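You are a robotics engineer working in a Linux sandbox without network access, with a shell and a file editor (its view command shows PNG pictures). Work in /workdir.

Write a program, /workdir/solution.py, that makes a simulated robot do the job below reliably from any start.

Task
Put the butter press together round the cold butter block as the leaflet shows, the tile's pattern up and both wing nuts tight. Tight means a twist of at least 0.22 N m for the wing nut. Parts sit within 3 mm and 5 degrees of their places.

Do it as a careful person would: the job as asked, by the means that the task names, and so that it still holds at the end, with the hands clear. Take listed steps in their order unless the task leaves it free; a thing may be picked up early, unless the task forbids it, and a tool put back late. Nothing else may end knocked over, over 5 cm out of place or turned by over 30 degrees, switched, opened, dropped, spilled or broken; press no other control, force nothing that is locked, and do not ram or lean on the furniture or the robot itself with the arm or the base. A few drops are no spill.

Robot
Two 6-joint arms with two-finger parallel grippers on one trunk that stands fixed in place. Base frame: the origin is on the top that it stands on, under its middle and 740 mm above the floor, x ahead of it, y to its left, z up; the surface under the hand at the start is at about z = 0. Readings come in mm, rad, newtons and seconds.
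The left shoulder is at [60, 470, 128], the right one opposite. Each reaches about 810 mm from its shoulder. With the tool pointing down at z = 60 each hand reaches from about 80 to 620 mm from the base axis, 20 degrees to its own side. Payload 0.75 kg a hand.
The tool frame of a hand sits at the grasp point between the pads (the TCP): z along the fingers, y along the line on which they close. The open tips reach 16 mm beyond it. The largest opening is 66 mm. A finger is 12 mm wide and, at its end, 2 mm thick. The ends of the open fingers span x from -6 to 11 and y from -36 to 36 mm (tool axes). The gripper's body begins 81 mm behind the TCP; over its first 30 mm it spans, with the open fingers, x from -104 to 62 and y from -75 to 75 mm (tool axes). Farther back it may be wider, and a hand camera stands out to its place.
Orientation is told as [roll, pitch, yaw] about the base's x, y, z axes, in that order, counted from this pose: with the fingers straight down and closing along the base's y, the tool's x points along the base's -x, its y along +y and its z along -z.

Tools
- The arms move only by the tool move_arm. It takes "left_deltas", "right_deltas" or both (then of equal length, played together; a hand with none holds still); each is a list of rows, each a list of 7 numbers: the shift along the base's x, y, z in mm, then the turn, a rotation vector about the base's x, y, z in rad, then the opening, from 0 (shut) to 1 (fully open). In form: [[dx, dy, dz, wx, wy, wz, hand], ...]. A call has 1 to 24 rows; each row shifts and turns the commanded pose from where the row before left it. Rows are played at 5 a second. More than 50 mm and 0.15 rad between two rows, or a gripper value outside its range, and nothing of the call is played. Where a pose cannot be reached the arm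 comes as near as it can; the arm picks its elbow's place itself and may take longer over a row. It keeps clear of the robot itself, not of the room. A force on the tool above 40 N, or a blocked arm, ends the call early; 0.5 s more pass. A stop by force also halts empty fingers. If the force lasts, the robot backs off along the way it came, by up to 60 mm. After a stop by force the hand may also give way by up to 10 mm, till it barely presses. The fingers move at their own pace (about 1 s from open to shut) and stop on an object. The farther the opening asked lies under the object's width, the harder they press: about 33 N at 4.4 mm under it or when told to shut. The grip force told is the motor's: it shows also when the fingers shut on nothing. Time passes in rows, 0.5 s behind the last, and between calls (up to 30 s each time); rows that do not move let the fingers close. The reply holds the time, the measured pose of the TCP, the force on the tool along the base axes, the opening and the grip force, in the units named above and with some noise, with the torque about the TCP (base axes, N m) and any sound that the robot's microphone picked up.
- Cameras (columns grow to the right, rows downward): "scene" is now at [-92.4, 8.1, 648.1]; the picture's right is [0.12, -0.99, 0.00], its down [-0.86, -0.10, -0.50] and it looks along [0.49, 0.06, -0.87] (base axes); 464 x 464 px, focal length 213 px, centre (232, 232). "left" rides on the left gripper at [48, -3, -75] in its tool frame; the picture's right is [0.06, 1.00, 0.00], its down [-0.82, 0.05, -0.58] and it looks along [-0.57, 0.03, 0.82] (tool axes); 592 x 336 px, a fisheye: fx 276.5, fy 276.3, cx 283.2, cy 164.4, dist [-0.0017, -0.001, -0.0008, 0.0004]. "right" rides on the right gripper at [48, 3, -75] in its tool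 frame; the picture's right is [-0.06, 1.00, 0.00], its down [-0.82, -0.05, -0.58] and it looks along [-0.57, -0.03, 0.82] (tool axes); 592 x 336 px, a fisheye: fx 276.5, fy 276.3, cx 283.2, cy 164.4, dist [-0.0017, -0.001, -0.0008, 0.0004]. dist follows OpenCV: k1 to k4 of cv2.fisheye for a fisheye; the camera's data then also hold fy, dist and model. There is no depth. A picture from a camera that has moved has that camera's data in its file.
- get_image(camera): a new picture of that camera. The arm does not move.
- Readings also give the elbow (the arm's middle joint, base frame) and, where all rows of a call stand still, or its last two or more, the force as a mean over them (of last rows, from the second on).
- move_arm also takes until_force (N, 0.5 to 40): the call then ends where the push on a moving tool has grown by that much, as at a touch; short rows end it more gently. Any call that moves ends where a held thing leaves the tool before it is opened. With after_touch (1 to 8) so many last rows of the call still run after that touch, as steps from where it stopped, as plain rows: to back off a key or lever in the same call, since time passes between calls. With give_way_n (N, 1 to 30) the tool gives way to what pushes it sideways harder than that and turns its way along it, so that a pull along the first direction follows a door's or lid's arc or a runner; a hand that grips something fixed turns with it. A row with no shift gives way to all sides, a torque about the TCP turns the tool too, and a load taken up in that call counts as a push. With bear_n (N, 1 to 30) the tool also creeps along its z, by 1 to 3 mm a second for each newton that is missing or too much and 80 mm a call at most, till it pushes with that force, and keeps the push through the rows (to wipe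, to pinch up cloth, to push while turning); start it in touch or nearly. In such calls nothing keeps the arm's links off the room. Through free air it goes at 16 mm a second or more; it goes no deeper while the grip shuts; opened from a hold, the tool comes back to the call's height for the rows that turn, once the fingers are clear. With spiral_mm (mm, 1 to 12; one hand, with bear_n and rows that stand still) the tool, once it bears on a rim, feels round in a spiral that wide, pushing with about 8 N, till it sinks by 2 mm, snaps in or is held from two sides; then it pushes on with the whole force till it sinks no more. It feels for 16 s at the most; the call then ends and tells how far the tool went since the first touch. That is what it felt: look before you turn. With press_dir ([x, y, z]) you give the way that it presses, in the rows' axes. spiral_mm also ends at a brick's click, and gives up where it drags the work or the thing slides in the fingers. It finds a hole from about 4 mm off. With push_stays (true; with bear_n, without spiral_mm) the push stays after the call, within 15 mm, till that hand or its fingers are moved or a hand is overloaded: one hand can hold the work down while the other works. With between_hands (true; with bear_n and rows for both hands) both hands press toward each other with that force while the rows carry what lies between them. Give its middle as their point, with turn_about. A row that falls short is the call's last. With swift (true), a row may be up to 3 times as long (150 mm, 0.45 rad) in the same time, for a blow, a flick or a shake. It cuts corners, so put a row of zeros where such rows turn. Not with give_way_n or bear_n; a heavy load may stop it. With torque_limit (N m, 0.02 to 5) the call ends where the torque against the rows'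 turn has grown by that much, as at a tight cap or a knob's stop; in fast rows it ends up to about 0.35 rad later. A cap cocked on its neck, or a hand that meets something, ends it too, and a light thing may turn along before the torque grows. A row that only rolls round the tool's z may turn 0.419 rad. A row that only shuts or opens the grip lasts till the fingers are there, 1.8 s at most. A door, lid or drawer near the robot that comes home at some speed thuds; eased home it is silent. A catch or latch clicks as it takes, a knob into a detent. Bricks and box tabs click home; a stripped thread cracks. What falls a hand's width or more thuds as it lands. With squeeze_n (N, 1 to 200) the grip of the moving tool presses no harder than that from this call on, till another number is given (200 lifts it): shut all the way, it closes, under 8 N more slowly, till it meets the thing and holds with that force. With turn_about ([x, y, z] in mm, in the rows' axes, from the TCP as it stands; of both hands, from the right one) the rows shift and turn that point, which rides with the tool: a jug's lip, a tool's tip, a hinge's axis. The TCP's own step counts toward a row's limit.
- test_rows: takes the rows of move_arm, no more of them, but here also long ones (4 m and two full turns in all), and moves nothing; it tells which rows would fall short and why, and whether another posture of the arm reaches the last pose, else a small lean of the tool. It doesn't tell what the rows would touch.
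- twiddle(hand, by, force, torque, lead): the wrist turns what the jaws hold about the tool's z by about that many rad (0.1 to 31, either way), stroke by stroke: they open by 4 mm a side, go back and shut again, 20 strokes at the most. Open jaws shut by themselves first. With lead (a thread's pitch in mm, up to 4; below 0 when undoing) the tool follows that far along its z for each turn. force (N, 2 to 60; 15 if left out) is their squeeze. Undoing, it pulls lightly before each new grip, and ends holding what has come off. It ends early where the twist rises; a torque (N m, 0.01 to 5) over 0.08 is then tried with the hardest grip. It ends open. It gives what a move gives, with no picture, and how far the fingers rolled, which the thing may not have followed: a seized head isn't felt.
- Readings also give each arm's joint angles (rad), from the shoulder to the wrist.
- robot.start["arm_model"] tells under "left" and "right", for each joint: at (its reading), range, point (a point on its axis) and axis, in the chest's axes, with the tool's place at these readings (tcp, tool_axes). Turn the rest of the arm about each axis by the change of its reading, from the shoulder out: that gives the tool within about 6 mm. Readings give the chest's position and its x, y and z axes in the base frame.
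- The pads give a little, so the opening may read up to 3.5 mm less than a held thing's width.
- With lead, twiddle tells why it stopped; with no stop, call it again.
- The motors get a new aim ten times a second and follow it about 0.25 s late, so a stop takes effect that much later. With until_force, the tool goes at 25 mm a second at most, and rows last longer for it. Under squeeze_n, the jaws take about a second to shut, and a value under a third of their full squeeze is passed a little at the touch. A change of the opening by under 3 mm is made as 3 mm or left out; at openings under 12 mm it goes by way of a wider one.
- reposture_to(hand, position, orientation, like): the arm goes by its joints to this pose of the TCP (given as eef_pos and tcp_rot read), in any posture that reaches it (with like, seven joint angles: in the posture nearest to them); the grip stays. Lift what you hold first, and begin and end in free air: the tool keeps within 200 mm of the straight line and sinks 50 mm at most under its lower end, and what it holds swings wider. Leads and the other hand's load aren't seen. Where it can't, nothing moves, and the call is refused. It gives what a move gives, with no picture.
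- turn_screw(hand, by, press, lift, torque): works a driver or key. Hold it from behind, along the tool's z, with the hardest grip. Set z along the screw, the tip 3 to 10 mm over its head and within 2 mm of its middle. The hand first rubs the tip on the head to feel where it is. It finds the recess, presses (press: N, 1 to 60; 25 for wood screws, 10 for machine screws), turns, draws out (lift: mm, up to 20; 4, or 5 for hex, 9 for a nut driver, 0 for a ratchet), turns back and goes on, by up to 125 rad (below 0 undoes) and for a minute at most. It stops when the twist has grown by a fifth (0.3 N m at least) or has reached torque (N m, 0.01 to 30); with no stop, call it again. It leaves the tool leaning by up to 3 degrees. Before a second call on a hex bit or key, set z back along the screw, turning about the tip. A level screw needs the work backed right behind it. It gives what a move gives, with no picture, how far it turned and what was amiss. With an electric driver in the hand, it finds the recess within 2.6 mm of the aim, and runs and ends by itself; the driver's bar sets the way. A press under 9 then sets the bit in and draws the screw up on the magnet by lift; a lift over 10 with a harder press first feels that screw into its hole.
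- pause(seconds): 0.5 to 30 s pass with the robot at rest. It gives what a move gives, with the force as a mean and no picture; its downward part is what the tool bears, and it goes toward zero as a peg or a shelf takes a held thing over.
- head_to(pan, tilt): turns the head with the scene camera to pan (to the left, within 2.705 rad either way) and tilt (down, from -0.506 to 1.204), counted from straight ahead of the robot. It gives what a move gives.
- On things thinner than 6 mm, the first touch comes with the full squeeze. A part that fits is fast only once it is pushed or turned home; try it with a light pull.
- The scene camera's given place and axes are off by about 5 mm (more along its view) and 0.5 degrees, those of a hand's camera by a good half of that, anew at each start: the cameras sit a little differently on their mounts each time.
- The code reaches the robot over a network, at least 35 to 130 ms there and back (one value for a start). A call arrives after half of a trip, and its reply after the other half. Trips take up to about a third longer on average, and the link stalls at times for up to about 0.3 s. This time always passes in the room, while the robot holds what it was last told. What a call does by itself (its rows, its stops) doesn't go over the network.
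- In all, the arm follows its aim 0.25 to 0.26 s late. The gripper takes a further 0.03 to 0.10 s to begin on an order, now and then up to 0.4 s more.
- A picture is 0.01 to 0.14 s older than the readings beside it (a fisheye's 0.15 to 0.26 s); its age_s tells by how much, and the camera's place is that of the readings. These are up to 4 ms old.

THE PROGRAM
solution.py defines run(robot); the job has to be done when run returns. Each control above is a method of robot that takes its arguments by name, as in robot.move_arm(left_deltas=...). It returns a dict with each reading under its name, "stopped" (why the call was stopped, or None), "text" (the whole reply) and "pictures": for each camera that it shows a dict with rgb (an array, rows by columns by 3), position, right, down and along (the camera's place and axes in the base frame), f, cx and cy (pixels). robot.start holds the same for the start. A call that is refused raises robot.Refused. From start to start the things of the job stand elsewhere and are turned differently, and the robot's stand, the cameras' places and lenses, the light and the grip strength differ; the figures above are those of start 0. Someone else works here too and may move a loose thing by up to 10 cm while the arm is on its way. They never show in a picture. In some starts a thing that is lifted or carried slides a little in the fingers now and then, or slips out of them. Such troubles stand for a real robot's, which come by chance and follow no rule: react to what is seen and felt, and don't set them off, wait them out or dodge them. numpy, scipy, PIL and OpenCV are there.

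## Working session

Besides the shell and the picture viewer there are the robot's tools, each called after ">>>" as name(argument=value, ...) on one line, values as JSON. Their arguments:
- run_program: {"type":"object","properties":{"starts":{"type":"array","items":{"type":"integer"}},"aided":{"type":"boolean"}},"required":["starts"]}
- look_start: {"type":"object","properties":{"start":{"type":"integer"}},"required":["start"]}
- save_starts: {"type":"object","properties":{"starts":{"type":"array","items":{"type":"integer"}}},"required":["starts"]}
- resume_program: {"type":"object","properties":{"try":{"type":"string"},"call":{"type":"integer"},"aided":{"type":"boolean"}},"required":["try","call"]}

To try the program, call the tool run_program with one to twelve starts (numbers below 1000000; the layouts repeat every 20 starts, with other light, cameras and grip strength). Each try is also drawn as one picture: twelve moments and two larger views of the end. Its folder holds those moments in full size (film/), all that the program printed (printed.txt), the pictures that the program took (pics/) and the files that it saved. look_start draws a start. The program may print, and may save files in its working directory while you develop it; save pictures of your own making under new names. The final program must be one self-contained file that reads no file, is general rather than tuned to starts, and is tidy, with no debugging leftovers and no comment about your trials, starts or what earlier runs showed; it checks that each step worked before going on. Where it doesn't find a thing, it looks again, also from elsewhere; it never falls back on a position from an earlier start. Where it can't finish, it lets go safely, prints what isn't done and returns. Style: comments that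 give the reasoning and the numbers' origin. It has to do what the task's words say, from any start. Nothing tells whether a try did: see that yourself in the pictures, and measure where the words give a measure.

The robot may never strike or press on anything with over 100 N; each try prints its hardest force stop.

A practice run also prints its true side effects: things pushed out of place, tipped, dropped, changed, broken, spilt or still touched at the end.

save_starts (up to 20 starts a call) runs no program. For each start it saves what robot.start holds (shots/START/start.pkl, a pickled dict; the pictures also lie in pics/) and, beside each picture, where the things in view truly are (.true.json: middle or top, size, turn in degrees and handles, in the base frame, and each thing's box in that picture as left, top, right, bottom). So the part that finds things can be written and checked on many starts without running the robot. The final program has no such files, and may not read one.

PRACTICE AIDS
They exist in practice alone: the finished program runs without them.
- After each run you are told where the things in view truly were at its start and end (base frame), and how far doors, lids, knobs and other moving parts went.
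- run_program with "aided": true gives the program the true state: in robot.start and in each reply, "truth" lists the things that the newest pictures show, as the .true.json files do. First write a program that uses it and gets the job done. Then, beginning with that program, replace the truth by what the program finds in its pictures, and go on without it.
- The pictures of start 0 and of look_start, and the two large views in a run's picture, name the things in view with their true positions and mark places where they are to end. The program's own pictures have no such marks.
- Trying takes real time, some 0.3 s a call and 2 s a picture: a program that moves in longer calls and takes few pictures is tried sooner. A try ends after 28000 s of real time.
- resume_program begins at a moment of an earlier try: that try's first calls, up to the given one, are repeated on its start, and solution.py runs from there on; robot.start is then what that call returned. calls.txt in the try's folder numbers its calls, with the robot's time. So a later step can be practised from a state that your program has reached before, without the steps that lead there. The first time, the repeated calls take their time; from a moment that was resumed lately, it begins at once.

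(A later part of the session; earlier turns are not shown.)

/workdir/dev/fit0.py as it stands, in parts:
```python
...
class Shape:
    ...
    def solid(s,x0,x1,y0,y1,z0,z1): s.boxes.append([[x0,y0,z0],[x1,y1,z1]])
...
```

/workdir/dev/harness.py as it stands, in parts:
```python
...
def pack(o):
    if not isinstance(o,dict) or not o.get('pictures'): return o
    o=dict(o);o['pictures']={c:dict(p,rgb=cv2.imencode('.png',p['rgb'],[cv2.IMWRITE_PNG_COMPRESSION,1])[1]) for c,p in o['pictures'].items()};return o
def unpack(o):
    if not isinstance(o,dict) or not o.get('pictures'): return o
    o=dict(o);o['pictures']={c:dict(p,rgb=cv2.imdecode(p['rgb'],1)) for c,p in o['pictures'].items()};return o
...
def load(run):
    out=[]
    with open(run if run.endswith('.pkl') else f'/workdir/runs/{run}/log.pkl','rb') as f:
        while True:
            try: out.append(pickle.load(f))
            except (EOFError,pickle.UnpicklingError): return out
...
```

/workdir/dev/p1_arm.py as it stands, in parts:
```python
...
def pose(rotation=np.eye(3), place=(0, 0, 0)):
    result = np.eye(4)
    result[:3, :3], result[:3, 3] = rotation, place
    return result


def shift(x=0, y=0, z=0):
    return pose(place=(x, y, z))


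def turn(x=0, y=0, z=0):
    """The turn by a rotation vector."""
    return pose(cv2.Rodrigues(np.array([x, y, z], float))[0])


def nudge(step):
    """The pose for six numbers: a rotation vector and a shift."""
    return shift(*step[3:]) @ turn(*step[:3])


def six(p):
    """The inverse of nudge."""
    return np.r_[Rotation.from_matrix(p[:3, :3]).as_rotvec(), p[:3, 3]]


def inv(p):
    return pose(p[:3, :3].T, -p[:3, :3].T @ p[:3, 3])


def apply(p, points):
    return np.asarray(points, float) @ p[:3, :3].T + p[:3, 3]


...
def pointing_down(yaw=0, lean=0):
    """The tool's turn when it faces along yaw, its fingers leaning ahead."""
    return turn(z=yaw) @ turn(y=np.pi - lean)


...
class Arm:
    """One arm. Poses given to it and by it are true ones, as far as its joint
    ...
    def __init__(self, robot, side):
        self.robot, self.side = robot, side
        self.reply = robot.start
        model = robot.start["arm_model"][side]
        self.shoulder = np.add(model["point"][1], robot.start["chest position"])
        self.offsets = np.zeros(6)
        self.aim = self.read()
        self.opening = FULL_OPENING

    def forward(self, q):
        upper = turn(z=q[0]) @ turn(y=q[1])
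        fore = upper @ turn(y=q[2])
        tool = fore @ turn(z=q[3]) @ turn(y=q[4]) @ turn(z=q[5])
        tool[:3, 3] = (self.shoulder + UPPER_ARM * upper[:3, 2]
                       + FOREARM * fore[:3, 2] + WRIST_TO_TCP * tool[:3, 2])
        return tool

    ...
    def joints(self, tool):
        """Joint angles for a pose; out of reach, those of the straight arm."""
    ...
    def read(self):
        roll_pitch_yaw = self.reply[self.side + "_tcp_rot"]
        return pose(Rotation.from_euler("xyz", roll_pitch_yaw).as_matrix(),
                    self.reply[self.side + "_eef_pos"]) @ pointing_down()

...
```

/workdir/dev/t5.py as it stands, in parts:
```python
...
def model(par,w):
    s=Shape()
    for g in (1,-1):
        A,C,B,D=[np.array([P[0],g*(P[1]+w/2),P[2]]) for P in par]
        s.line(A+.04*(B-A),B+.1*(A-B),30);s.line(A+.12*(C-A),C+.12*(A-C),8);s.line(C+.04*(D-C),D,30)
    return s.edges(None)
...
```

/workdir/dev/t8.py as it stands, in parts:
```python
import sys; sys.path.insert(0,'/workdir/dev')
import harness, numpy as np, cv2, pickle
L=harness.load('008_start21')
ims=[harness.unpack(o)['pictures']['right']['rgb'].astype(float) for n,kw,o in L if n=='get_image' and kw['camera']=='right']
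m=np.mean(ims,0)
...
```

View /workdir/v/a.png

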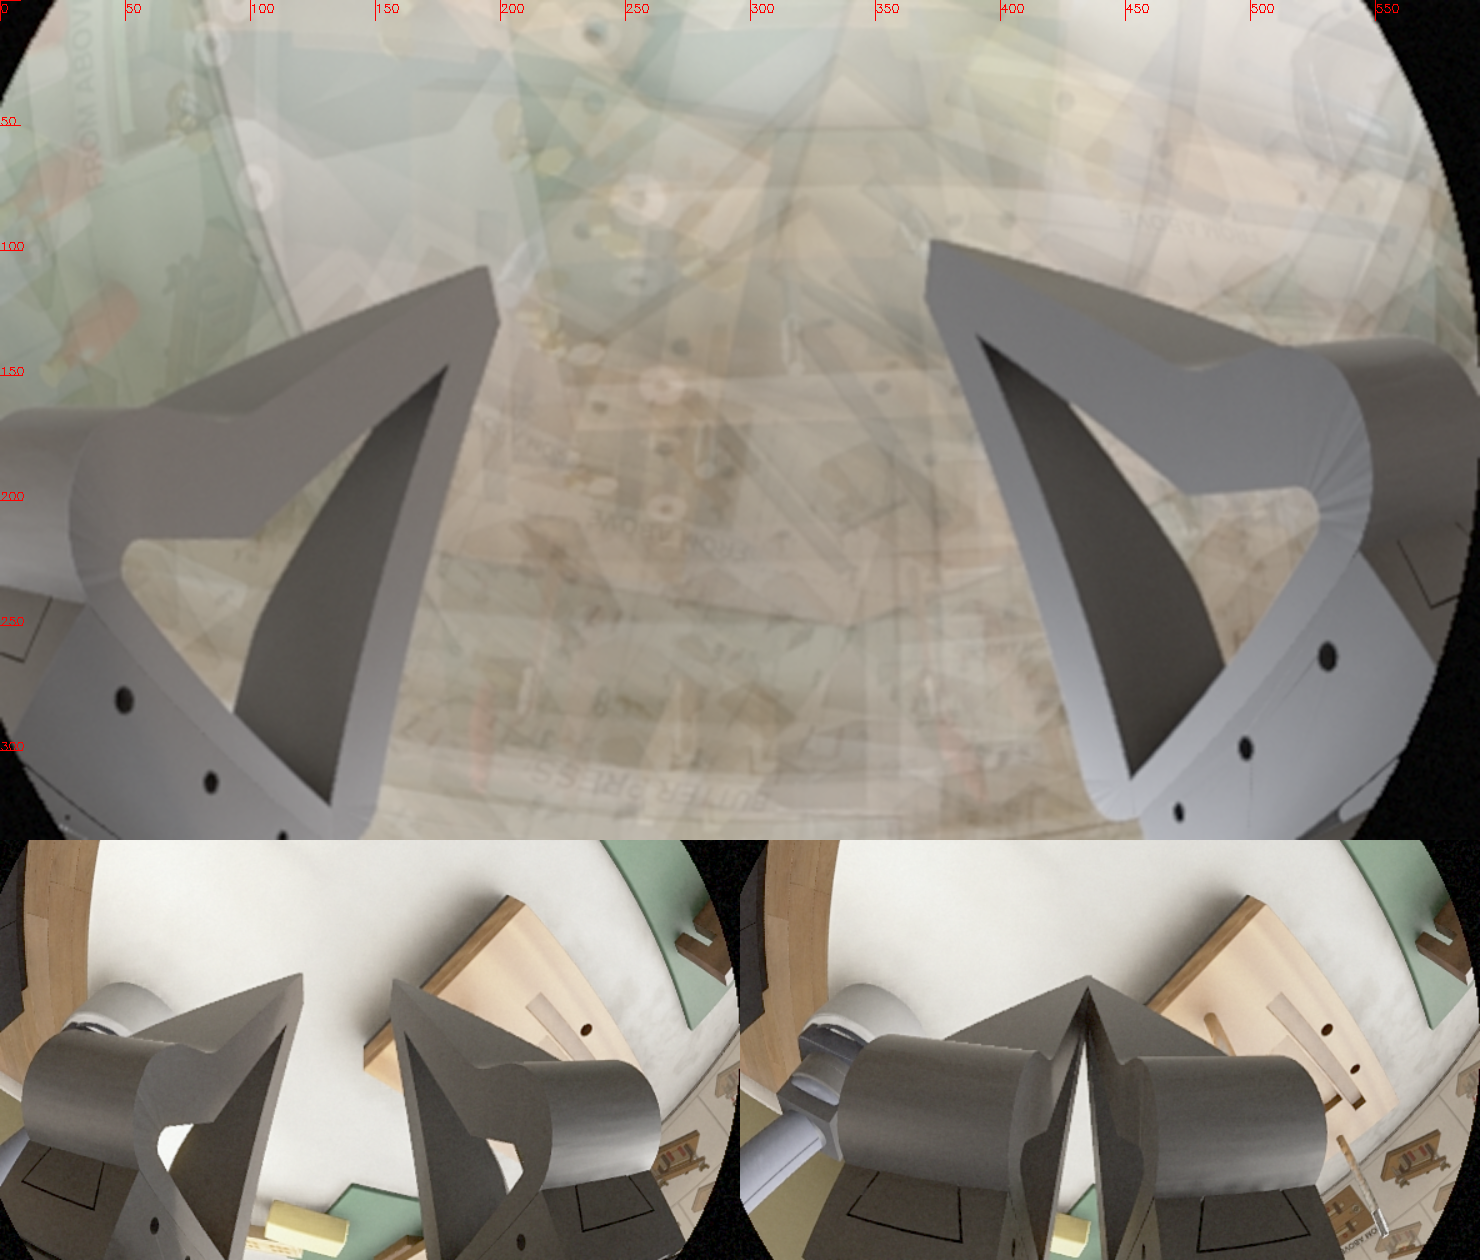

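```bash
cd /workdir && cat > dev/p2_vision.py <<'E'
from p1_arm import *  # DEV

# ---------------------------------------------------------------------------
# Shapes, and fitting their edges to a picture
# ---------------------------------------------------------------------------


class Shape:
    """A solid of boxes (x0, x1, y0, y1, z0, z1) and upright cylinders
    (x, y, radius, z0, z1), with points strewn along its edges."""

    def __init__(self, boxes=(), rounds=(), cuts=(), bores=(), lines=(), spacing=3.0):
        self.boxes = np.reshape([*boxes, *cuts], (-1, 3, 2)).astype(float)
        self.rounds = np.reshape([*rounds, *bores], (-1, 5)).astype(float)
        self.signs = np.repeat([1, -1, 1, -1], [len(boxes), len(cuts), len(rounds), len(bores)])
        self.flanks, self.spacing = rounds, spacing
        points, ways = [np.zeros((0, 3))], [np.zeros((0, 3))]
        for box in self.boxes:
            for axis, first, second in np.ndindex(3, 2, 2):
                ends = np.empty((2, 3))
                ends[:, axis] = box[axis]
                ends[:, axis - 1], ends[:, axis - 2] = box[axis - 1, first], box[axis - 2, second]
                on, way = self.strew(*ends)
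                keep = self.is_edge(on, np.eye(3)[axis - 1], np.eye(3)[axis - 2])
                points.append(on[keep]), ways.append(way[keep])
        for x, y, radius, *levels in self.rounds:
            angle = np.linspace(0, 2 * np.pi, max(16, int(2 * np.pi * radius / spacing)), False)
            out = np.c_[np.cos(angle), np.sin(angle), 0 * angle]
            for z in levels:
                on = radius * out + (x, y, z)
                keep = self.is_edge(on, out, np.eye(3)[2])
                points.append(on[keep]), ways.append(np.cross(out, (0, 0, 1))[keep])
        for ends in lines:
            on, way = self.strew(*np.array(ends, float))
            points.append(on), ways.append(way)
        self.points, self.ways = np.vstack(points), np.vstack(ways)

    def strew(self, a, b):
        length = np.linalg.norm(b - a)
        count = max(2, int(length / self.spacing))
        share = (np.arange(count)[:, None] + 0.5) / count
        return a + share * (b - a), np.tile((b - a) / length, (count, 1))

    def holds(self, points):
        p = points[:, None]
        in_box = np.all((p > self.boxes[..., 0]) & (p < self.boxes[..., 1]), axis=2)
        x, y, radius, low, high = self.rounds.T
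        in_round = (np.hypot(p[..., 0] - x, p[..., 1] - y) < radius) & (p[..., 2] > low) & (p[..., 2] < high)
        return np.c_[in_box, in_round] @ self.signs > 0

    def is_edge(self, points, a, b):
        """Of the four quarters round a true edge, one or three are solid."""
        return sum(self.holds(points + 0.1 * (i * a + j * b)) * 1 for i in (-1, 1) for j in (-1, 1)) % 2 == 1

    def hides(self, points, eye):
        """Whether the line of sight to each point runs through the solid."""
        p, ray = points[:, None], (eye - points + 1e-6)[:, None]
        a, b = (self.boxes[..., 0] - p) / ray, (self.boxes[..., 1] - p) / ray
        enter, leave = np.minimum(a, b).max(2), np.maximum(a, b).min(2)
        off, flat = p[..., :2] - self.rounds[:, :2], ray[..., :2]
        square = np.sum(flat * flat, 2)
        middle = -np.sum(off * flat, 2) / square
        half = np.sqrt(np.maximum(middle ** 2 - (np.sum(off * off, 2) - self.rounds[:, 2] ** 2) / square, 0))
        a, b = (self.rounds[:, 3] - p[..., 2]) / ray[..., 2], (self.rounds[:, 4] - p[..., 2]) / ray[..., 2]
        enter = np.c_[enter, np.maximum(middle - half, np.minimum(a, b))]
        leave = np.c_[leave, np.minimum(middle + half, np.maximum(a, b))]
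        inside = np.maximum(np.minimum(leave, 1) - np.maximum(enter, 0), 0) @ self.signs
        return inside * np.linalg.norm(ray[:, 0], axis=1) > 0.3

    def edges(self, eye):
        """The edge points that an eye sees, and the way the edge runs at each."""
        points, ways = [self.points], [self.ways]
        for x, y, radius, low, high in self.flanks:
            toward = np.arctan2(eye[1] - y, eye[0] - x)
            aside = np.arccos(min(1, radius / (np.hypot(eye[0] - x, eye[1] - y) + 1e-6)))
            for angle in (toward - aside, toward + aside):
                foot = np.array([x + radius * np.cos(angle), y + radius * np.sin(angle), 0])
                on, way = self.strew(foot + (0, 0, low), foot + (0, 0, high))
                points.append(on), ways.append(way)
        points, ways = np.vstack(points), np.vstack(ways)
        seen = ~self.hides(points, eye)
        return points[seen], ways[seen]


def sample(image, pixels, how=cv2.INTER_LINEAR):
    """The image's values at an array of pixel places (a by b by 2)."""
    return cv2.remap(image, pixels.astype(np.float32), None, how)


class Picture:
    """A hand camera's picture. Poses here are in the camera's frame."""

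    def __init__(self, data):
        self.rgb = np.asarray(data["rgb"], np.float32)
        self.focal = np.array([data["f"], data["fy"]])
        self.centre = np.array([data["cx"], data["cy"]])
        self.dist = data["dist"]
        self.size = np.array(self.rgb.shape[1::-1])
        # Slopes count against the brightness round them, so shade hides no edge.
        smooth = cv2.GaussianBlur(self.rgb, (0, 0), 0.7)
        gain = 20 / (cv2.GaussianBlur(self.rgb.mean(2), (0, 0), 6)[..., None] + 40)
        self.slopes = [cv2.Sobel(smooth, -1, 1, 0) * gain, cv2.Sobel(smooth, -1, 0, 1) * gain]
        # The lens leaves the corners black, beyond about 1.02 rad from the axis.
        self.free = np.zeros(self.rgb.shape[:2], np.uint8)
        cv2.circle(self.free, tuple(map(int, self.centre)), int(1.02 * data["f"]), 1, -1)
        self.free[:3] = self.free[-3:] = self.free[:, :3] = self.free[:, -3:] = 0

    def project(self, points):
        """Pixels of points, by OpenCV's fisheye model."""
        radius = np.hypot(points[..., 0], points[..., 1]) + 1e-9
        angle = np.arctan2(radius, points[..., 2])
        k, square = self.dist, np.minimum(angle * angle, 1.7)
        bent = angle * (1 + square * (k[0] + square * (k[1] + square * (k[2] + square * k[3]))))
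        return points[..., :2] * (bent / radius)[..., None] * self.focal + self.centre

    def cover(self, points, margin=3):
        """The free part of the picture, less the outline round these points."""
        hull = cv2.convexHull(np.rint(self.project(points)).astype(np.int32))
        free = cv2.fillConvexPoly(self.free.copy(), hull, 0)
        return cv2.polylines(free, [hull], True, 0, 2 * margin)

    def outline(self, shape, place):
        """A shape's edge points in free view, their pixels and normals, and
        their share of all that face the camera."""
        points, ways = shape.edges(inv(place)[:3, 3])
        pixels = self.project(apply(place, points))
        along = self.project(apply(place, points + 0.1 * ways)) - pixels
        along /= np.linalg.norm(along, axis=1, keepdims=True) + 1e-12
        seen = sample(self.free, pixels[None], cv2.INTER_NEAREST)[0] > 0
        return points[seen], pixels[seen], along[seen] @ [[0, 1], [-1, 0]], seen.mean()

    def match(self, pixels, normals, reach):
        """For each edge point, how far along its normal the picture has an
        edge (a near and strong one is preferred), and how clear that is."""
        steps = np.arange(-2 * reach - 1, 2 * reach + 1.1, 0.5)
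        across = pixels[:, None] + steps[:, None] * normals[:, None]
        along = normals[:, None] @ [[0, 1], [-1, 0]]
        slope_across = sum(sample(image, across + offset * along, cv2.INTER_CUBIC) * normals[:, axis, None, None]
                           for offset in (-1, 0, 1) for axis, image in enumerate(self.slopes))
        strength = np.linalg.norm(slope_across, axis=2) / 3
        before, here, after = strength[:, :-2], strength[:, 1:-1], strength[:, 2:]
        merit = ((here > before) & (here >= after)) * here / (here + 10) * np.exp(-0.5 * (steps[1:-1] / reach) ** 2)
        best = np.arange(len(pixels)), merit.argmax(1)
        before, here, after, found = before[best], here[best], after[best], merit[best] > 0
        offset = steps[best[1] + 1] + found * 0.25 * (before - after) / np.minimum(before - 2 * here + after, -1e-6)
        return offset, found * here ** 2 / (here ** 2 + 25)

    def fit(self, shape, guess, doubt, start=None, reaches=(3, 3, 2, 2, 1.5, 1, 1)):
        """The pose near a guess at which a shape's edges lie on the picture's.
        `doubt` is the guess's spread: three turns and three shifts, along the
        shape's axes. Returns the pose, the share of the edges in view that
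        agree with it, and what the picture tells of it (an information matrix)."""
        place, prior = guess if start is None else start, np.diag(1 / np.square(doubt))
        for reach in reaches:
            points, pixels, normals, _ = self.outline(shape, place)
            if len(points) < 12:
                return guess, 0.0, np.zeros((6, 6))
            offset, clear = self.match(pixels, normals, reach)
            moved = self.project(apply(place, points[:, None] + 0.01 * np.eye(3)))
            pull = np.einsum("nij,nj->ni", moved - pixels[:, None], normals) / 0.01
            jacobian = np.c_[np.cross(points, pull), pull]
            step, away = np.zeros(6), six(inv(guess) @ place)
            for _ in range(3):
                miss = offset - jacobian @ step
                # Neighbouring points err alike, so all count as 60 of 0.4 px.
                weight = clear / (1 + (2 * miss / reach) ** 2) * min(1, 60 / len(points)) / 0.4 ** 2
                told = jacobian.T @ (weight[:, None] * jacobian)
                step = np.linalg.solve(told + prior, jacobian.T @ (weight * offset) - prior @ away)
            place = place @ nudge(step)
        return place, float(np.mean(clear * np.exp(-(offset - jacobian @ step) ** 2))), told

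    def search(self, shape, guess, doubt, tries=4):
        """As fit, for a guess too rough for it: tries a lattice of poses out
        to twice the doubt, and fits from the best few."""
        points, pixels, normals, _ = self.outline(shape, guess)
        if len(points) < 12:
            return guess, 0.0, np.zeros((6, 6))
        every = slice(None, None, len(points) // 120 + 1)
        points, pixels, normals = points[every], pixels[every], normals[every]
        # How the points move across their edges with each of the six freedoms;
        # mixes of these that move them by more than 1.5 px span the lattice.
        moves = np.array([self.project(apply(guess @ nudge(step), points)) - pixels
                          for step in 0.01 * np.diag(doubt)]) / 0.01
        _, sizes, mixes = np.linalg.svd(np.sum(moves * normals, 2).T / np.sqrt(len(points)), full_matrices=False)
        counts = np.rint(2 * sizes / 2.0)
        while np.prod(2 * counts + 1) > 12000:
            counts = np.floor(0.9 * counts + 0.3) - (counts == counts.max()) * (counts.max() < 4)
        lattice = np.stack(np.meshgrid(*[np.arange(-n, n + 1) * 2 / (n + 0.5) for n in counts]), -1).reshape(-1, 6)
        steps = lattice @ mixes * doubt
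        spun = Rotation.from_rotvec(steps[:, :3]).as_matrix()
        where = self.project(apply(guess, points @ spun.transpose(0, 2, 1) + steps[:, None, 3:]))
        strength = np.linalg.norm(sum(sample(cv2.GaussianBlur(image, (0, 0), 1.0), where) * normals[:, axis, None]
                                      for axis, image in enumerate(self.slopes)), axis=2)
        free = sample(self.free, where, cv2.INTER_NEAREST)
        merit = np.mean(np.where(free, strength / (strength + 8), 0.2), axis=1)
        fits = []
        for _ in range(min(tries, len(merit))):
            best = merit.argmax()
            fits.append(self.fit(shape, guess, doubt, guess @ nudge(steps[best])))
            merit[np.abs(np.sum((where - where[best]) * normals, 2)).mean(1) < 2.0] = 0
        return max(fits, key=lambda found: found[1])
E
cat > dev/dv.py <<'E'
import sys; sys.path.insert(0,'/workdir/dev')
from p2_vision import *
import harness, pickle, time, glob, os
np.set_printoptions(precision=2,suppress=True,linewidth=170)
def campose(d):
    u,_,v=np.linalg.svd(np.array([d['right'],d['down'],d['along']]).T);return pose(u@v,d['position'])
def readpose(o,h): return pose(Rotation.from_euler('xyz',o[h+'_tcp_rot']).as_matrix(),o[h+'_eef_pos'])@pointing_down()
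def shots(run):
    """(hand, picture data, last readings, truth, call number)"""
    L=harness.load(run);last=L[0][2];out=[]
    for i,(n,kw,o) in enumerate(L):
        if n=='get_image': out.append((kw['camera'],harness.unpack(o)['pictures'][kw['camera']],last,o.get('truth'),i))
        elif isinstance(o,dict) and 'left_eef_pos' in o: last=o
    return harness.unpack(L[0][2]),out
def show(pic,items,s=3,crop=None,gamma=1,centre=None):
    im=cv2.resize((255*(pic.rgb/255)**gamma).astype(np.uint8),None,fx=s,fy=s,interpolation=cv2.INTER_CUBIC);us=[]
    for k,(sh,M) in enumerate(items):
        u=pic.outline(sh,M)[1];us.append(u)
        for a in u: cv2.circle(im,tuple(((a+.5)*s-.5).round().astype(int)),1,[(0,0,255),(255,0,255),(0,255,255),(255,0,0)][k%4],-1)
    if crop:
        u=us[0] if centre is None else np.array([centre])
        if len(u)==0: u=np.array([[296,168]])
        c=((u.min(0)+u.max(0))/2*s).astype(int);w,h=crop
        im=cv2.copyMakeBorder(im,h,h,w,w,0)[c[1]+h//2:c[1]+h//2+h,c[0]+w//2:c[0]+w//2+w]
    return np.ascontiguousarray(im[::-1,::-1])
def tile(ims,c,labels=None,name='a'):
    ims=[np.ascontiguousarray(i) for i in ims]
    if labels:
        for i,l in zip(ims,labels): cv2.putText(i,str(l),(3,14),0,.5,(0,0,0),3);cv2.putText(i,str(l),(3,14),0,.5,(255,255,0),1)
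    while len(ims)%c: ims=ims+[ims[0]*0]
    cv2.imwrite(f'/workdir/v/{name}.png',np.vstack([np.hstack(ims[i:i+c]) for i in range(0,len(ims),c)])[...,::-1])
SURV=sorted(os.path.basename(p) for p in glob.glob('/workdir/runs/008_*'))
E
cat > dev/t9.py <<'E'
from dv import *
pics=[];info=[];K=[]
for run in SURV:
    st,S=shots(run)
    for h in ('left','right'):
        ds=[s for s in S if s[0]==h]
        pics.append(Picture(dict(ds[0][1],rgb=np.mean([d[1]['rgb'] for d in ds],0))))
        ks=[inv(readpose(d[2],h))@campose(d[1]) for d in ds]
        K.append(ks[-1]);info.append((ds[0][2][h+'_gripper_width'],len(K)-1))
        if run==SURV[0]: print(h,np.array([six(inv(ks[0])@k) for k in ks]).std(0)*[1e3,1e3,1e3,1,1,1], six(inv(inv(readpose(st,h))@campose(st['pictures'][h]))@ks[0]))
L=pickle.load(open('/workdir/runs/007_start4/out.pkl','rb'))
K.append(inv(pose(L[114]['R'],L[114]['p']))@campose(L[114]))
for i in range(114,119): pics.append(Picture(L[i]));info.append((L[i]['width'],len(K)-1))
par=np.array([[8,.2,16.4],[-1.8,.2,16.3],[19.8,21.7,-36.3],[-14,2,-37],[1.7,1.9,-2.1],[-10,3.5,-36]])
def lines(par,w):
    out=[]
    for g in (1,-1):
        A,C,B,D,E,F=[np.array([P[0],g*(P[1]+w/2),P[2]]) for P in par]
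        out+=[(A+.04*(B-A),B+.12*(A-B)),(A+.12*(C-A),C+.12*(A-C)),(C+.04*(D-C),D)]
    return out
def pts(par,w):
    P=[];W=[]
    for (a,b),n in zip(lines(par,w),[30,8,30]*2):
        P.append(a+(b-a)*((np.arange(n)+.5)/n)[:,None]);W.append(np.tile((b-a)/np.linalg.norm(b-a),(n,1)))
    return np.vstack(P),np.vstack(W)
off=np.zeros((len(K),6));dou=np.array([.005,.005,.005,3,3,3])
for p,(w,c) in list(zip(pics,info))[:21]:
    ls=lines(par,w);sh=Shape(lines=[ls[i] for i in (0,1,3,4)],spacing=1.5)
    M,sc,_=p.search(sh,inv(K[c]),dou*1.5);off[c]=six(K[c]@M);print(c,round(sc,2),off[c]*[1e3,1e3,1e3,1,1,1])
for rr in (8,5,3,2,1,1):
    ob=[]
    for p,(w,c) in zip(pics,info):
        P,W=pts(par,w);M=inv(K[c])@nudge(off[c]);u=p.project(apply(M,P));t=p.project(apply(M,P+.1*W))-u;t/=np.linalg.norm(t,axis=1)[:,None];n=t@[[0,1],[-1,0]]
        reach=np.tile(np.r_[np.full(38,1),np.full(30,rr)],2)
        o1,w1=p.match(u,n,rr);o2,w2=p.match(u,n,1.5);o=np.where(reach>1,o1,o2);wt=np.where(reach>1,w1,w2);ob.append((u+o[:,None]*n,n,wt))
    par0=par.copy()
    def f(x):
        pp=x[:18].reshape(6,3);o=x[18:].reshape(-1,6);r=[(o/dou).ravel()*.5,(pp-par0).ravel()*.05,o.mean(0)*[1e3,1e3,1e3,3,3,3]]
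        for p,(w,c),(q,n,wt) in zip(pics,info,ob): r.append(((p.project(apply(inv(K[c])@nudge(o[c]),pts(pp,w)[0]))-q)*n).sum(1)*np.sqrt(wt))
        return np.concatenate(r)
    r=least_squares(f,np.r_[par.ravel(),off.ravel()],loss='soft_l1',f_scale=rr/3,max_nfev=5,x_scale='jac');par=r.x[:18].reshape(6,3);off=r.x[18:].reshape(-1,6)
    print(rr,par[:4].ravel(),np.median(np.abs(r.fun[150:])))
print(off*[1e3,1e3,1e3,1,1,1])
tile([show(pics[i],[(Shape(lines=lines(par,info[i][0]),spacing=2),inv(K[info[i][1]])@nudge(off[info[i][1]]))],s=1.5,gamma=.7) for i in (0,5,22,24)],2)
E
time python3 dev/t9.py
```

```text
left [0.45 0.61 0.35 0.14 0.08 0.15] [-0.    0.   -0.    0.05 -0.09  0.23]
right [0.82 0.57 0.68 0.16 0.31 0.24] [ 0.   -0.    0.   -0.15 -0.14 -0.25]
0 0.98 [ 3.78 21.21  2.76 -0.22  0.7   3.22]
1 0.98 [-1.84 16.76 -4.08  3.8   0.18  3.54]
2 0.99 [ 2.38 10.36  8.59  0.13 -1.36  2.7 ]
3 0.98 [-5.62 17.21 -7.76  0.11  0.13  1.27]
4 0.99 [ 3.61 10.9   8.47 -1.54 -1.18 -0.19]
5 0.99 [-0.88 16.31 -1.12  3.42 -2.78 -2.72]
6 0.98 [ 9.56 13.16 -0.92  0.22 -0.38  3.19]
7 0.98 [-1.53 14.82 -8.2   3.06  1.39 -0.14]
8 0.98 [ 5.1  18.35  6.89  0.54 -1.42 -1.11]
9 0.99 [-3.76 16.55 -1.92  3.93  3.6   0.39]
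10 0.98 [ 8.62  8.42  1.18 -2.11 -2.14  1.15]
11 0.99 [-5.23 19.01 -1.43  4.12  2.59 -3.1 ]
12 0.95 [ 5.83  7.67  0.74 -0.45  0.83 -1.37]
13 0.98 [-2.95 12.17 -1.04  0.88 -1.    1.85]
14 0.99 [ 6.15 15.57  0.22  1.31  0.14 -2.04]
15 0.99 [-3.1  15.72 -7.77 -0.84 -1.37  1.03]
16 0.98 [ 4.99 14.99  9.04 -0.72 -1.78  2.84]
17 0.99 [-4.02 12.   -5.53  2.45  1.24 -2.22]
18 0.99 [-0.3  15.26  4.63 -0.82  1.49  3.21]
19 0.98 [-2.04  5.51 -5.89 -1.26  1.01  2.5 ]
20 0.98 [-0.05  6.91  9.7  -0.23 -2.08  0.91]
8 [  8.78   0.38  17.43  -0.69  -0.28  15.59  18.48  24.1  -33.17 -19.22   5.01 -33.39] 0.07550238844436433
5 [  8.87   0.3   17.31  -0.95  -0.11  16.17  18.11  23.36 -31.29 -20.51   5.46 -36.31] 0.07381370698894568
3 [  8.87   0.3   17.29  -0.94  -0.12  16.16  17.93  23.   -30.45 -21.01   5.58 -37.85] 0.07266057414759267
2 [  8.87   0.3   17.3   -0.99  -0.09  16.24  18.15  23.54 -31.59 -20.75   5.5  -37.28] 0.07273211859143627
1 [  8.82   0.34  17.4   -0.98  -0.11  16.2   18.36  23.88 -32.56 -20.82   5.53 -37.37] 0.07296496402887478
1 [  8.82   0.34  17.4   -0.98  -0.11  16.2   18.38  23.88 -32.6  -20.82   5.53 -37.39] 0.07370705948427039
[[ 0.69  6.95  0.06 -1.    0.6   2.54]
 [ 0.25  0.05 -2.49  3.1   0.25  2.78]
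 [ 2.86 -3.08  8.44 -0.56 -1.35  1.9 ]
 [-4.55  3.77 -6.47 -0.64  0.15  0.52]
 [ 3.12 -1.06  7.61 -2.38 -1.18 -0.76]
 [ 1.94  1.99  1.42  2.68 -2.69 -3.42]
 [ 7.59 -0.91 -2.74 -0.51 -0.45  2.46]
 [-2.21 -0.8  -8.11  2.36  1.38 -0.87]
 [ 1.15  5.04  4.03 -0.17 -1.53 -1.98]
 [-0.46  0.42 -0.44  3.27  3.67 -0.39]
 [ 6.39 -3.87 -0.58 -2.85 -2.2   0.33]
 [-2.63  3.69  0.07  3.37  2.64 -3.7 ]
 [ 0.82 -2.59 -3.12 -1.24  0.69 -1.97]
 [-4.2  -2.52 -0.81  0.21 -0.99  0.97]
 [ 2.41  0.45 -2.74  0.54  0.02 -2.77]
 [-4.24  3.65 -7.43 -1.65 -1.4   0.4 ]
 [ 6.83  1.25  9.69 -1.47 -1.72  2.1 ]
 [-3.4  -2.08 -4.9   1.69  1.24 -2.86]
 [-1.37  2.69  3.02 -1.63  1.46  2.63]
 [ 2.33 -7.56 -2.77 -1.98  1.12  1.71]
 [ 0.41 -5.47  9.74 -0.96 -2.09  0.27]]
real	0m16.855s
user	0m20.724s
sys	0m0.385s
```

```bash
cd /workdir
cat > dev/p3_parts.py <<'E'
from p2_vision import *  # DEV

# ---------------------------------------------------------------------------
# The parts. Sizes in mm, measured in the hand cameras' pictures. Each part's
# origin is under its middle, with x along its length and z up.
# ---------------------------------------------------------------------------

BOTH = (-1, 1)
BASE_TOP, FLOOR, ROD_TOP = 30.0, 22.0, 136.3
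ROD_X, SLOT_Y, NOTCH_X, HOLE_X, HOLE_Y = 100.0, 34.0, 56.0, 28.0, 48.0


def box(half_x, half_y, low, high, x=0.0, y=0.0):
    return x - half_x, x + half_x, y - half_y, y + half_y, low, high


BASE = Shape(boxes=[box(125, 68, 4, BASE_TOP)],
             rounds=[(i * ROD_X, 0, 4, BASE_TOP, ROD_TOP) for i in BOTH],
             cuts=[box(49.5, 25.5, FLOOR, BASE_TOP)] + [box(78.5, 6.5, FLOOR, BASE_TOP, y=i * SLOT_Y) for i in BOTH],
             bores=[(i * HOLE_X, j * HOLE_Y, 4.6, 14, BASE_TOP) for i in BOTH for j in BOTH], spacing=4)
TILE = Shape([box(49, 25, 0, 20)])
BUTTER = Shape([box(46, 24, 0, 34)])
LONG_BOARD = Shape([box(78, 6, 0, 64)], cuts=[box(6.5, 6, 36, 64, x=i * NOTCH_X) for i in BOTH])
END_BOARD = Shape([box(54, 6, 0, 56)], cuts=[box(6.5, 6, 0, 28.5, x=i * SLOT_Y) for i in BOTH])
PEG = Shape(rounds=[(0, 0, 4.4, 0, 16), (0, 0, 7, 16, 62)], spacing=2)
BAR = Shape([box(48, 26.5, 0, 15.5), box(118, 16, 15.5, 30)], bores=[(i * ROD_X, 0, 4.8, 15.5, 30) for i in BOTH])
COLLAR = Shape(rounds=[(0, 0, 13, 0, 12)], bores=[(0, 0, 4.5, 0, 12)], spacing=1.5)

# A finger in the tool's axes, with y counted outward from its pad: the tip's
# near and far corner, and points far up the outer and the inner edge.
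FINGER = np.array([[8.82, 0.34, 17.4], [-0.98, -0.11, 16.2], [18.38, 23.88, -32.6], [-20.82, 5.53, -37.39]])


def finger(points, side, width):
    return (np.asarray(points, float) + (0, width / 2, 0)) * (1, side, 1)


def finger_edges(width):
    lines = []
    for side in BOTH:
        near, far, outer, inner = finger(FINGER, side, width)
        for a, b, first, last in ((near, outer, 0.04, 0.88), (near, far, 0.12, 0.88), (far, inner, 0.04, 1)):
            lines.append((a + first * (b - a), a + last * (b - a)))
    return Shape(lines=lines, spacing=1.5)


def mask_fingers(picture, tool, width):
    """Takes the fingers out of a picture's free part: the blade, and the boss
    and carrier behind it, which fill the picture's lower corners."""
    blade = [*FINGER, (-32, 8, -62), (-32, 40, -66), (20, 4, -48)]
    boss = [(25.5, 0, -42), (25.5, 29, -42), (25.5, 29, -56), (25.5, 0, -56), (20, 29, -36), (20, 0, -36),
            (-5, 4, -66), (0, 70, -68), (20, 50, -62)]
    for side in BOTH:
        for corners in (blade, boss):
            corners = finger(corners, side, width)
            along = corners[:, None] + np.linspace(0, 1, 5)[:, None, None, None] * (corners - corners[:, None])
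            picture.free = picture.cover(apply(tool, along.reshape(-1, 3)))
E
cat > dev/t10.py <<'E'
from dv import *
from p3_parts import *
from p1_arm import *
class R0: pass
ims=[];res={}
for run in SURV:
    st,S=shots(run);rb=R0();rb.start=st
    tb=[t for s in S for t in s[3] if t['name']=='butter press base'][0]
    B=shift(tb['centre'][0],tb['centre'][1],0)@turn(z=np.radians(tb['yaw']))
    for h in ('left','right'):
        ds=[s for s in S if s[0]==h];arm=Arm(rb,h)
        K0=inv(readpose(st,h))@campose(st['pictures'][h])
        p=Picture(dict(ds[0][1],rgb=np.mean([d[1]['rgb'] for d in ds],0)))
        M,sc,_=p.search(finger_edges(66),inv(K0),[.005,.005,.005,4,4,4]);K=inv(M)
        obs=[];t0=time.time()
        for d in ds[-4:]:
            p=Picture(d[1]);mask_fingers(p,M,66);rd=campose(d[1])@inv(K0)
            G=inv(rd@K)@B
            F,sc,told=p.search(BASE,G,[.02,.02,.04,14,14,5],tries=6);obs.append((rd,F,told,sc))
            if run in SURV[:1]: im=show(p,[(BASE,F)],s=1);im[p.free[::-1,::-1]==0]//=2;ims.append(im)
        res[run,h]=(arm,K,B,obs);print(run,h,[round(o[3],2) for o in obs],round(time.time()-t0,1))
for k in res: res[k][0].robot=None;res[k][0].reply=None
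pickle.dump(res,open('/workdir/v/cal.pkl','wb'));tile(ims,3)
E
time python3 dev/t10.py
```

```text
008_start21 left [0.72, 0.78, 0.8, 0.82] 1.7
008_start21 right [0.69, 0.82, 0.78, 0.78] 1.4
008_start25 left [0.69, 0.66, 0.73, 0.74] 1.4
008_start25 right [0.76, 0.77, 0.53, 0.73] 0.8
008_start26 left [0.85, 0.87, 0.8, 0.83] 0.9
008_start26 right [0.82, 0.76, 0.83, 0.79] 1.3
008_start27 left [0.8, 0.74, 0.82, 0.78] 1.4
008_start27 right [0.8, 0.84, 0.76, 0.8] 0.9
008_start29 left [0.66, 0.68, 0.69, 0.74] 1.4
008_start29 right [0.82, 0.78, 0.81, 0.79] 1.3
008_start30 left [0.8, 0.8, 0.79, 0.8] 0.9
008_start30 right [0.83, 0.8, 0.85, 0.84] 1.3
008_start33 left [0.47, 0.4, 0.5, 0.44] 0.9
008_start33 right [0.73, 0.74, 0.76, 0.74] 1.6
008_start35 left [0.77, 0.83, 0.73, 0.76] 1.6
008_start35 right [0.81, 0.77, 0.73, 0.59] 1.5
008_start36 left [0.49, 0.56, 0.42, 0.49] 1.0
008_start36 right [0.77, 0.79, 0.78, 0.85] 1.4
008_start38 left [0.76, 0.77, 0.76, 0.87] 1.7
008_start38 right [0.76, 0.77, 0.75, 0.77] 0.9
real	0m28.079s
user	0m27.972s
sys	0m0.617s
```

View /workdir/v/a.png

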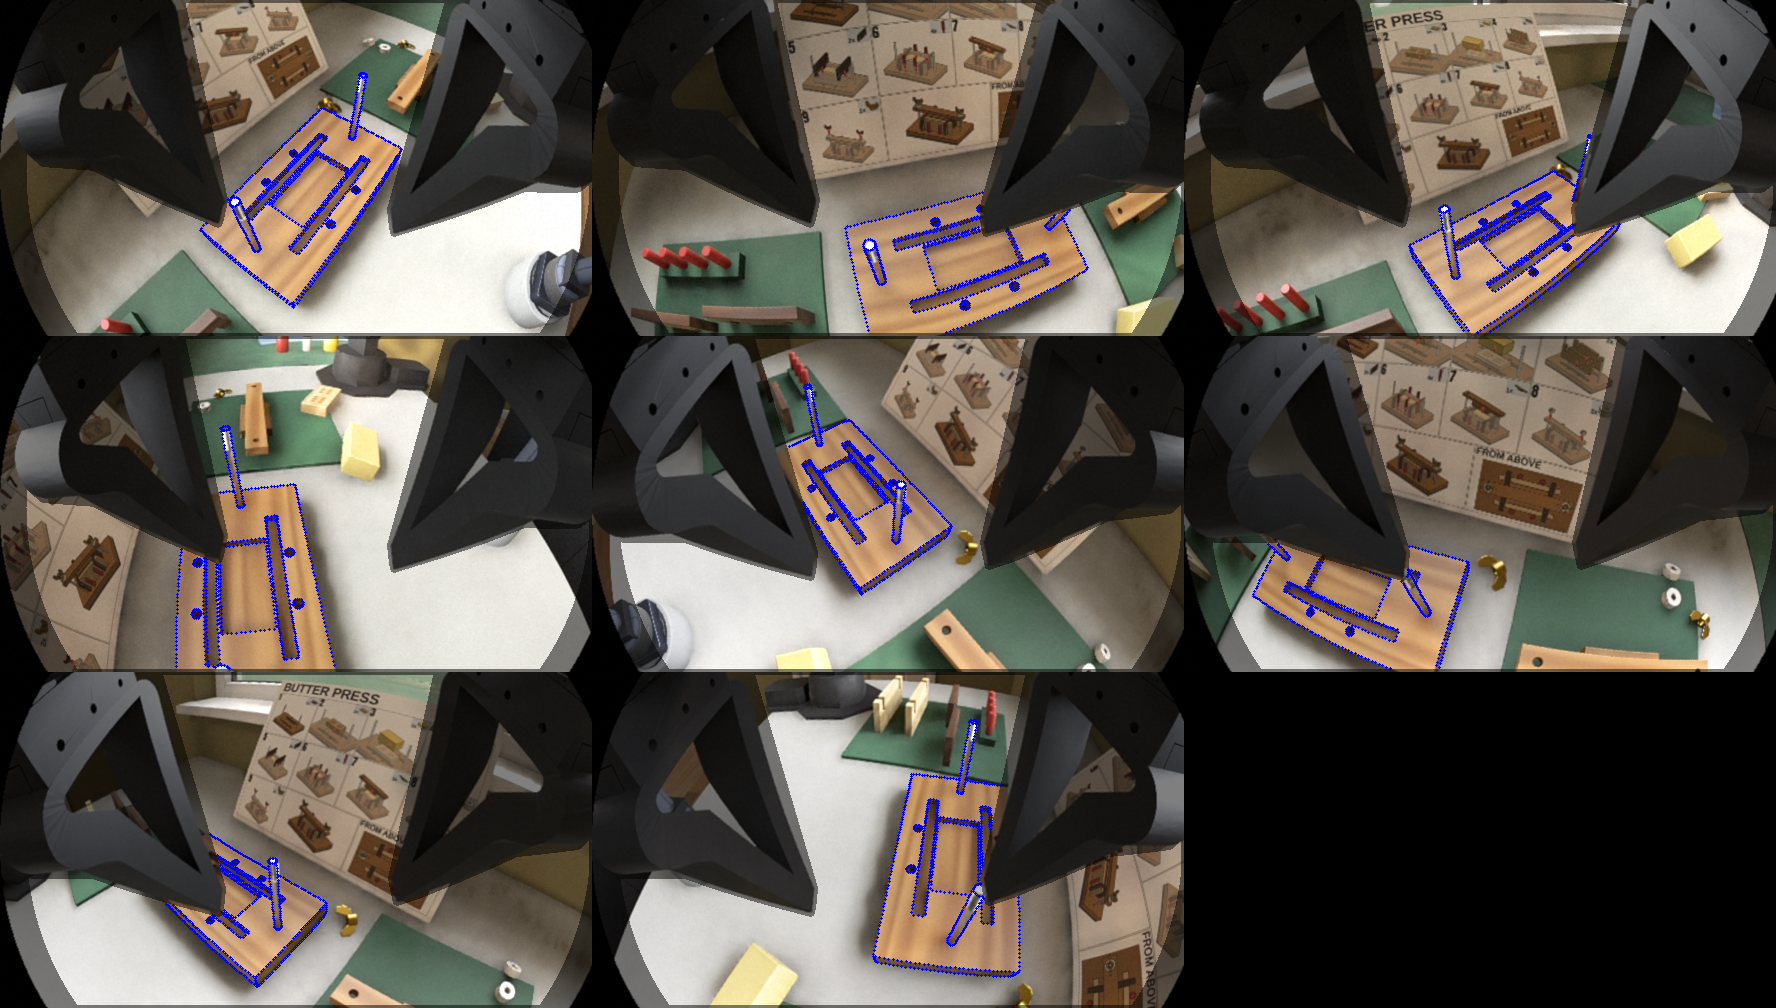

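```bash
cd /workdir && cat > dev/t11.py <<'E'
from dv import *
from p3_parts import *
res=pickle.load(open('/workdir/v/cal.pkl','rb'))
def solve(arm,K,B,obs,sag=False):
    def cams(x):
        out=[]
        for rd,F,told,sc in obs:
            q=arm.joints(rd);o=x[:6].copy()
            if sag:
                r=np.hypot(*(rd[:2,3]-arm.shoulder[:2]));o[1]+=x[16]*(r-400)/400
            out.append(arm.forward(q+o)@K@nudge(x[6:12]))
        return out
    def f(x):
        Bx=B@shift(x[12],x[13],x[14])@turn(z=x[15]);r=[x[:6]/.03,x[6:12]/[.002,.002,.002,.4,.4,.4],[x[14]/1.5],x[16:]/.02]
        for C,(rd,F,told,sc) in zip(cams(x),obs):
            e=six(inv(C@F)@Bx);r.append(e/[.004,.004,.004,1,1,1])
        return np.concatenate(r)
    r=least_squares(f,np.zeros(17),x_scale='jac');return r
for (run,h),(arm,K,B,obs) in res.items():
    r=solve(arm,K,B,obs);e=r.fun[14:].reshape(-1,6)*[4,4,4,1,1,1]
    print(run[-2:],h[0],(r.x[:6]*1e3).round(),'B',r.x[12:15],round(np.degrees(r.x[15]),1),'rms',np.sqrt((e**2).mean(0)), 'sd',(np.sqrt(np.diag(np.linalg.inv(obs[0][2])))*[1e3,1e3,1e3,1,1,1]).round(1))
E
python3 dev/t11.py
cat > dev/t12.py <<'E'
from dv import *
from p3_parts import *
res=pickle.load(open('/workdir/v/cal.pkl','rb'));ims=[]
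for run in ('008_start33','008_start36'):
    st,S=shots(run);arm,K,B,obs=res[run,'left']
    for d,o in list(zip([s for s in S if s[0]=='left'][-4:],obs))[1:3]:
        p=Picture(d[1]);mask_fingers(p,inv(K),66);ims.append(show(p,[(BASE,o[1])],s=2.5,crop=(700,450)))
tile(ims,2)
E
python3 dev/t12.py
```

```text
21 l [ 0. -2. -1. -1.  6.  9.] B [-0.99  0.67 -0.05] 0.2 rms [2.8  3.1  0.57 0.34 0.1  0.26] sd [3.2 2.9 1.7 0.3 0.2 0.5]
21 r [ -0.  17. -19. -75.  21.  39.] B [ 8.25 10.45 -0.46] -2.1 rms [2.56 3.2  1.76 0.39 0.24 0.44] sd [4.1 3.5 1.8 0.4 0.3 0.6]
25 l [  0.  -4.  -6. -56. -25.  -6.] B [0.42 6.58 0.41] 0.7 rms [5.36 3.03 1.19 0.64 0.36 0.99] sd [4.3 2.9 1.8 0.2 0.2 0.5]
25 r [  0.  28. -33. -96.  13.  42.] B [-35.35  15.46  -2.44] -5.9 rms [ 4.14 13.83  9.67  1.63  1.55  1.31] sd [4.9 6.2 5.6 0.7 1.1 1.1]
26 l [  0.   2. -13. -24.  -7. -32.] B [ 0.72  5.24 -0.05] -0.7 rms [0.88 1.19 1.08 0.23 0.16 0.38] sd [4.1 5.2 3.5 0.4 0.6 0.7]
26 r [  0.   1.  -5.  23. -31. -13.] B [-5.49 -2.98 -0.07] -0.4 rms [2.98 2.38 1.44 0.46 0.4  0.28] sd [4.1 4.4 2.1 0.2 0.2 0.4]
27 l [  0.  -3.  -5. -18.  -3.  18.] B [ 0.03 -1.04 -0.08] 0.4 rms [5.47 0.82 1.31 0.27 0.57 0.8 ] sd [4.  4.7 2.3 0.2 0.3 0.5]
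27 r [ -0. -12.  10.  58.  -0.  27.] B [-9.14  7.66  0.17] 0.9 rms [2.32 3.08 1.28 0.4  0.55 0.32] sd [4.3 5.4 3.7 0.4 0.6 0.7]
29 l [ 0. -4.  3.  6.  6. 25.] B [-1.57  2.17  0.06] 0.6 rms [2.43 3.53 1.7  0.42 0.51 0.7 ] sd [3.4 3.3 1.6 0.4 0.2 0.5]
29 r [  0.  -5.   1.  11.  -9. -57.] B [-1.18  1.84  0.01] -0.5 rms [1.95 2.   0.55 0.47 0.28 0.3 ] sd [4.2 3.9 2.6 0.2 0.4 0.6]
30 l [ -0.   1.  -9. -30.  15.  10.] B [ 6.53  2.16 -0.36] 0.1 rms [1.14 1.71 0.58 0.21 0.34 0.36] sd [3.7 4.  3.3 0.2 0.5 0.6]
30 r [  0.  -3.   7.  13. -12. -45.] B [0.08 0.23 0.09] 0.4 rms [4.18 2.19 0.47 0.3  0.5  0.64] sd [3.3 2.8 1.6 0.2 0.2 0.4]
33 l [ -0. -13.   5.  -2.  29. -61.] B [ 16.42 -11.43   2.33] 2.0 rms [17.53 11.27 16.78  4.46  5.81  4.96] sd [6.5 5.7 5.5 0.5 1.2 1.3]
33 r [ -0.   8. -11. -51.   2.   1.] B [-0.14  7.06 -0.4 ] -1.3 rms [1.27 2.01 1.64 0.52 0.11 0.34] sd [2.6 3.2 1.4 0.3 0.1 0.4]
35 l [ -0.  13. -25.   0. -47. -40.] B [ 3.21 13.28 -0.05] -0.0 rms [2.84 0.86 0.79 0.17 0.47 0.32] sd [2.8 2.5 1.4 0.3 0.2 0.4]
35 r [  0.  37. -42. -68.  36.  19.] B [ 5.08 10.04 -2.36] -3.6 rms [11.44  9.07  3.41  1.56  2.    1.64] sd [3.3 2.6 1.8 0.2 0.3 0.4]
36 l [ -0. -50.  40. -38.  13. -40.] B [ -1.92 -19.7    0.27] -3.7 rms [12.89 20.71 13.88  1.55  0.71  1.8 ] sd [6.6 6.9 4.8 0.3 0.7 0.8]
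36 r [ -0.  -6.   6.  31.  37. -10.] B [  4.83 -10.82   0.14] -0.0 rms [2.49 2.95 1.34 0.67 0.38 0.53] sd [3.3 2.8 1.5 0.2 0.2 0.4]
38 l [  0.   3.  -9. -12.   5. -31.] B [-0.53  3.06 -0.15] -0.5 rms [1.05 1.56 0.39 0.25 0.31 0.33] sd [2.5 2.8 1.3 0.3 0.1 0.4]
38 r [  0.   4.  -8.  -2.  10. -15.] B [-1.26  0.03 -0.46] -0.6 rms [2.1  0.95 0.82 0.37 0.42 0.32] sd [3.9 3.8 4.2 0.2 0.6 0.6]
```

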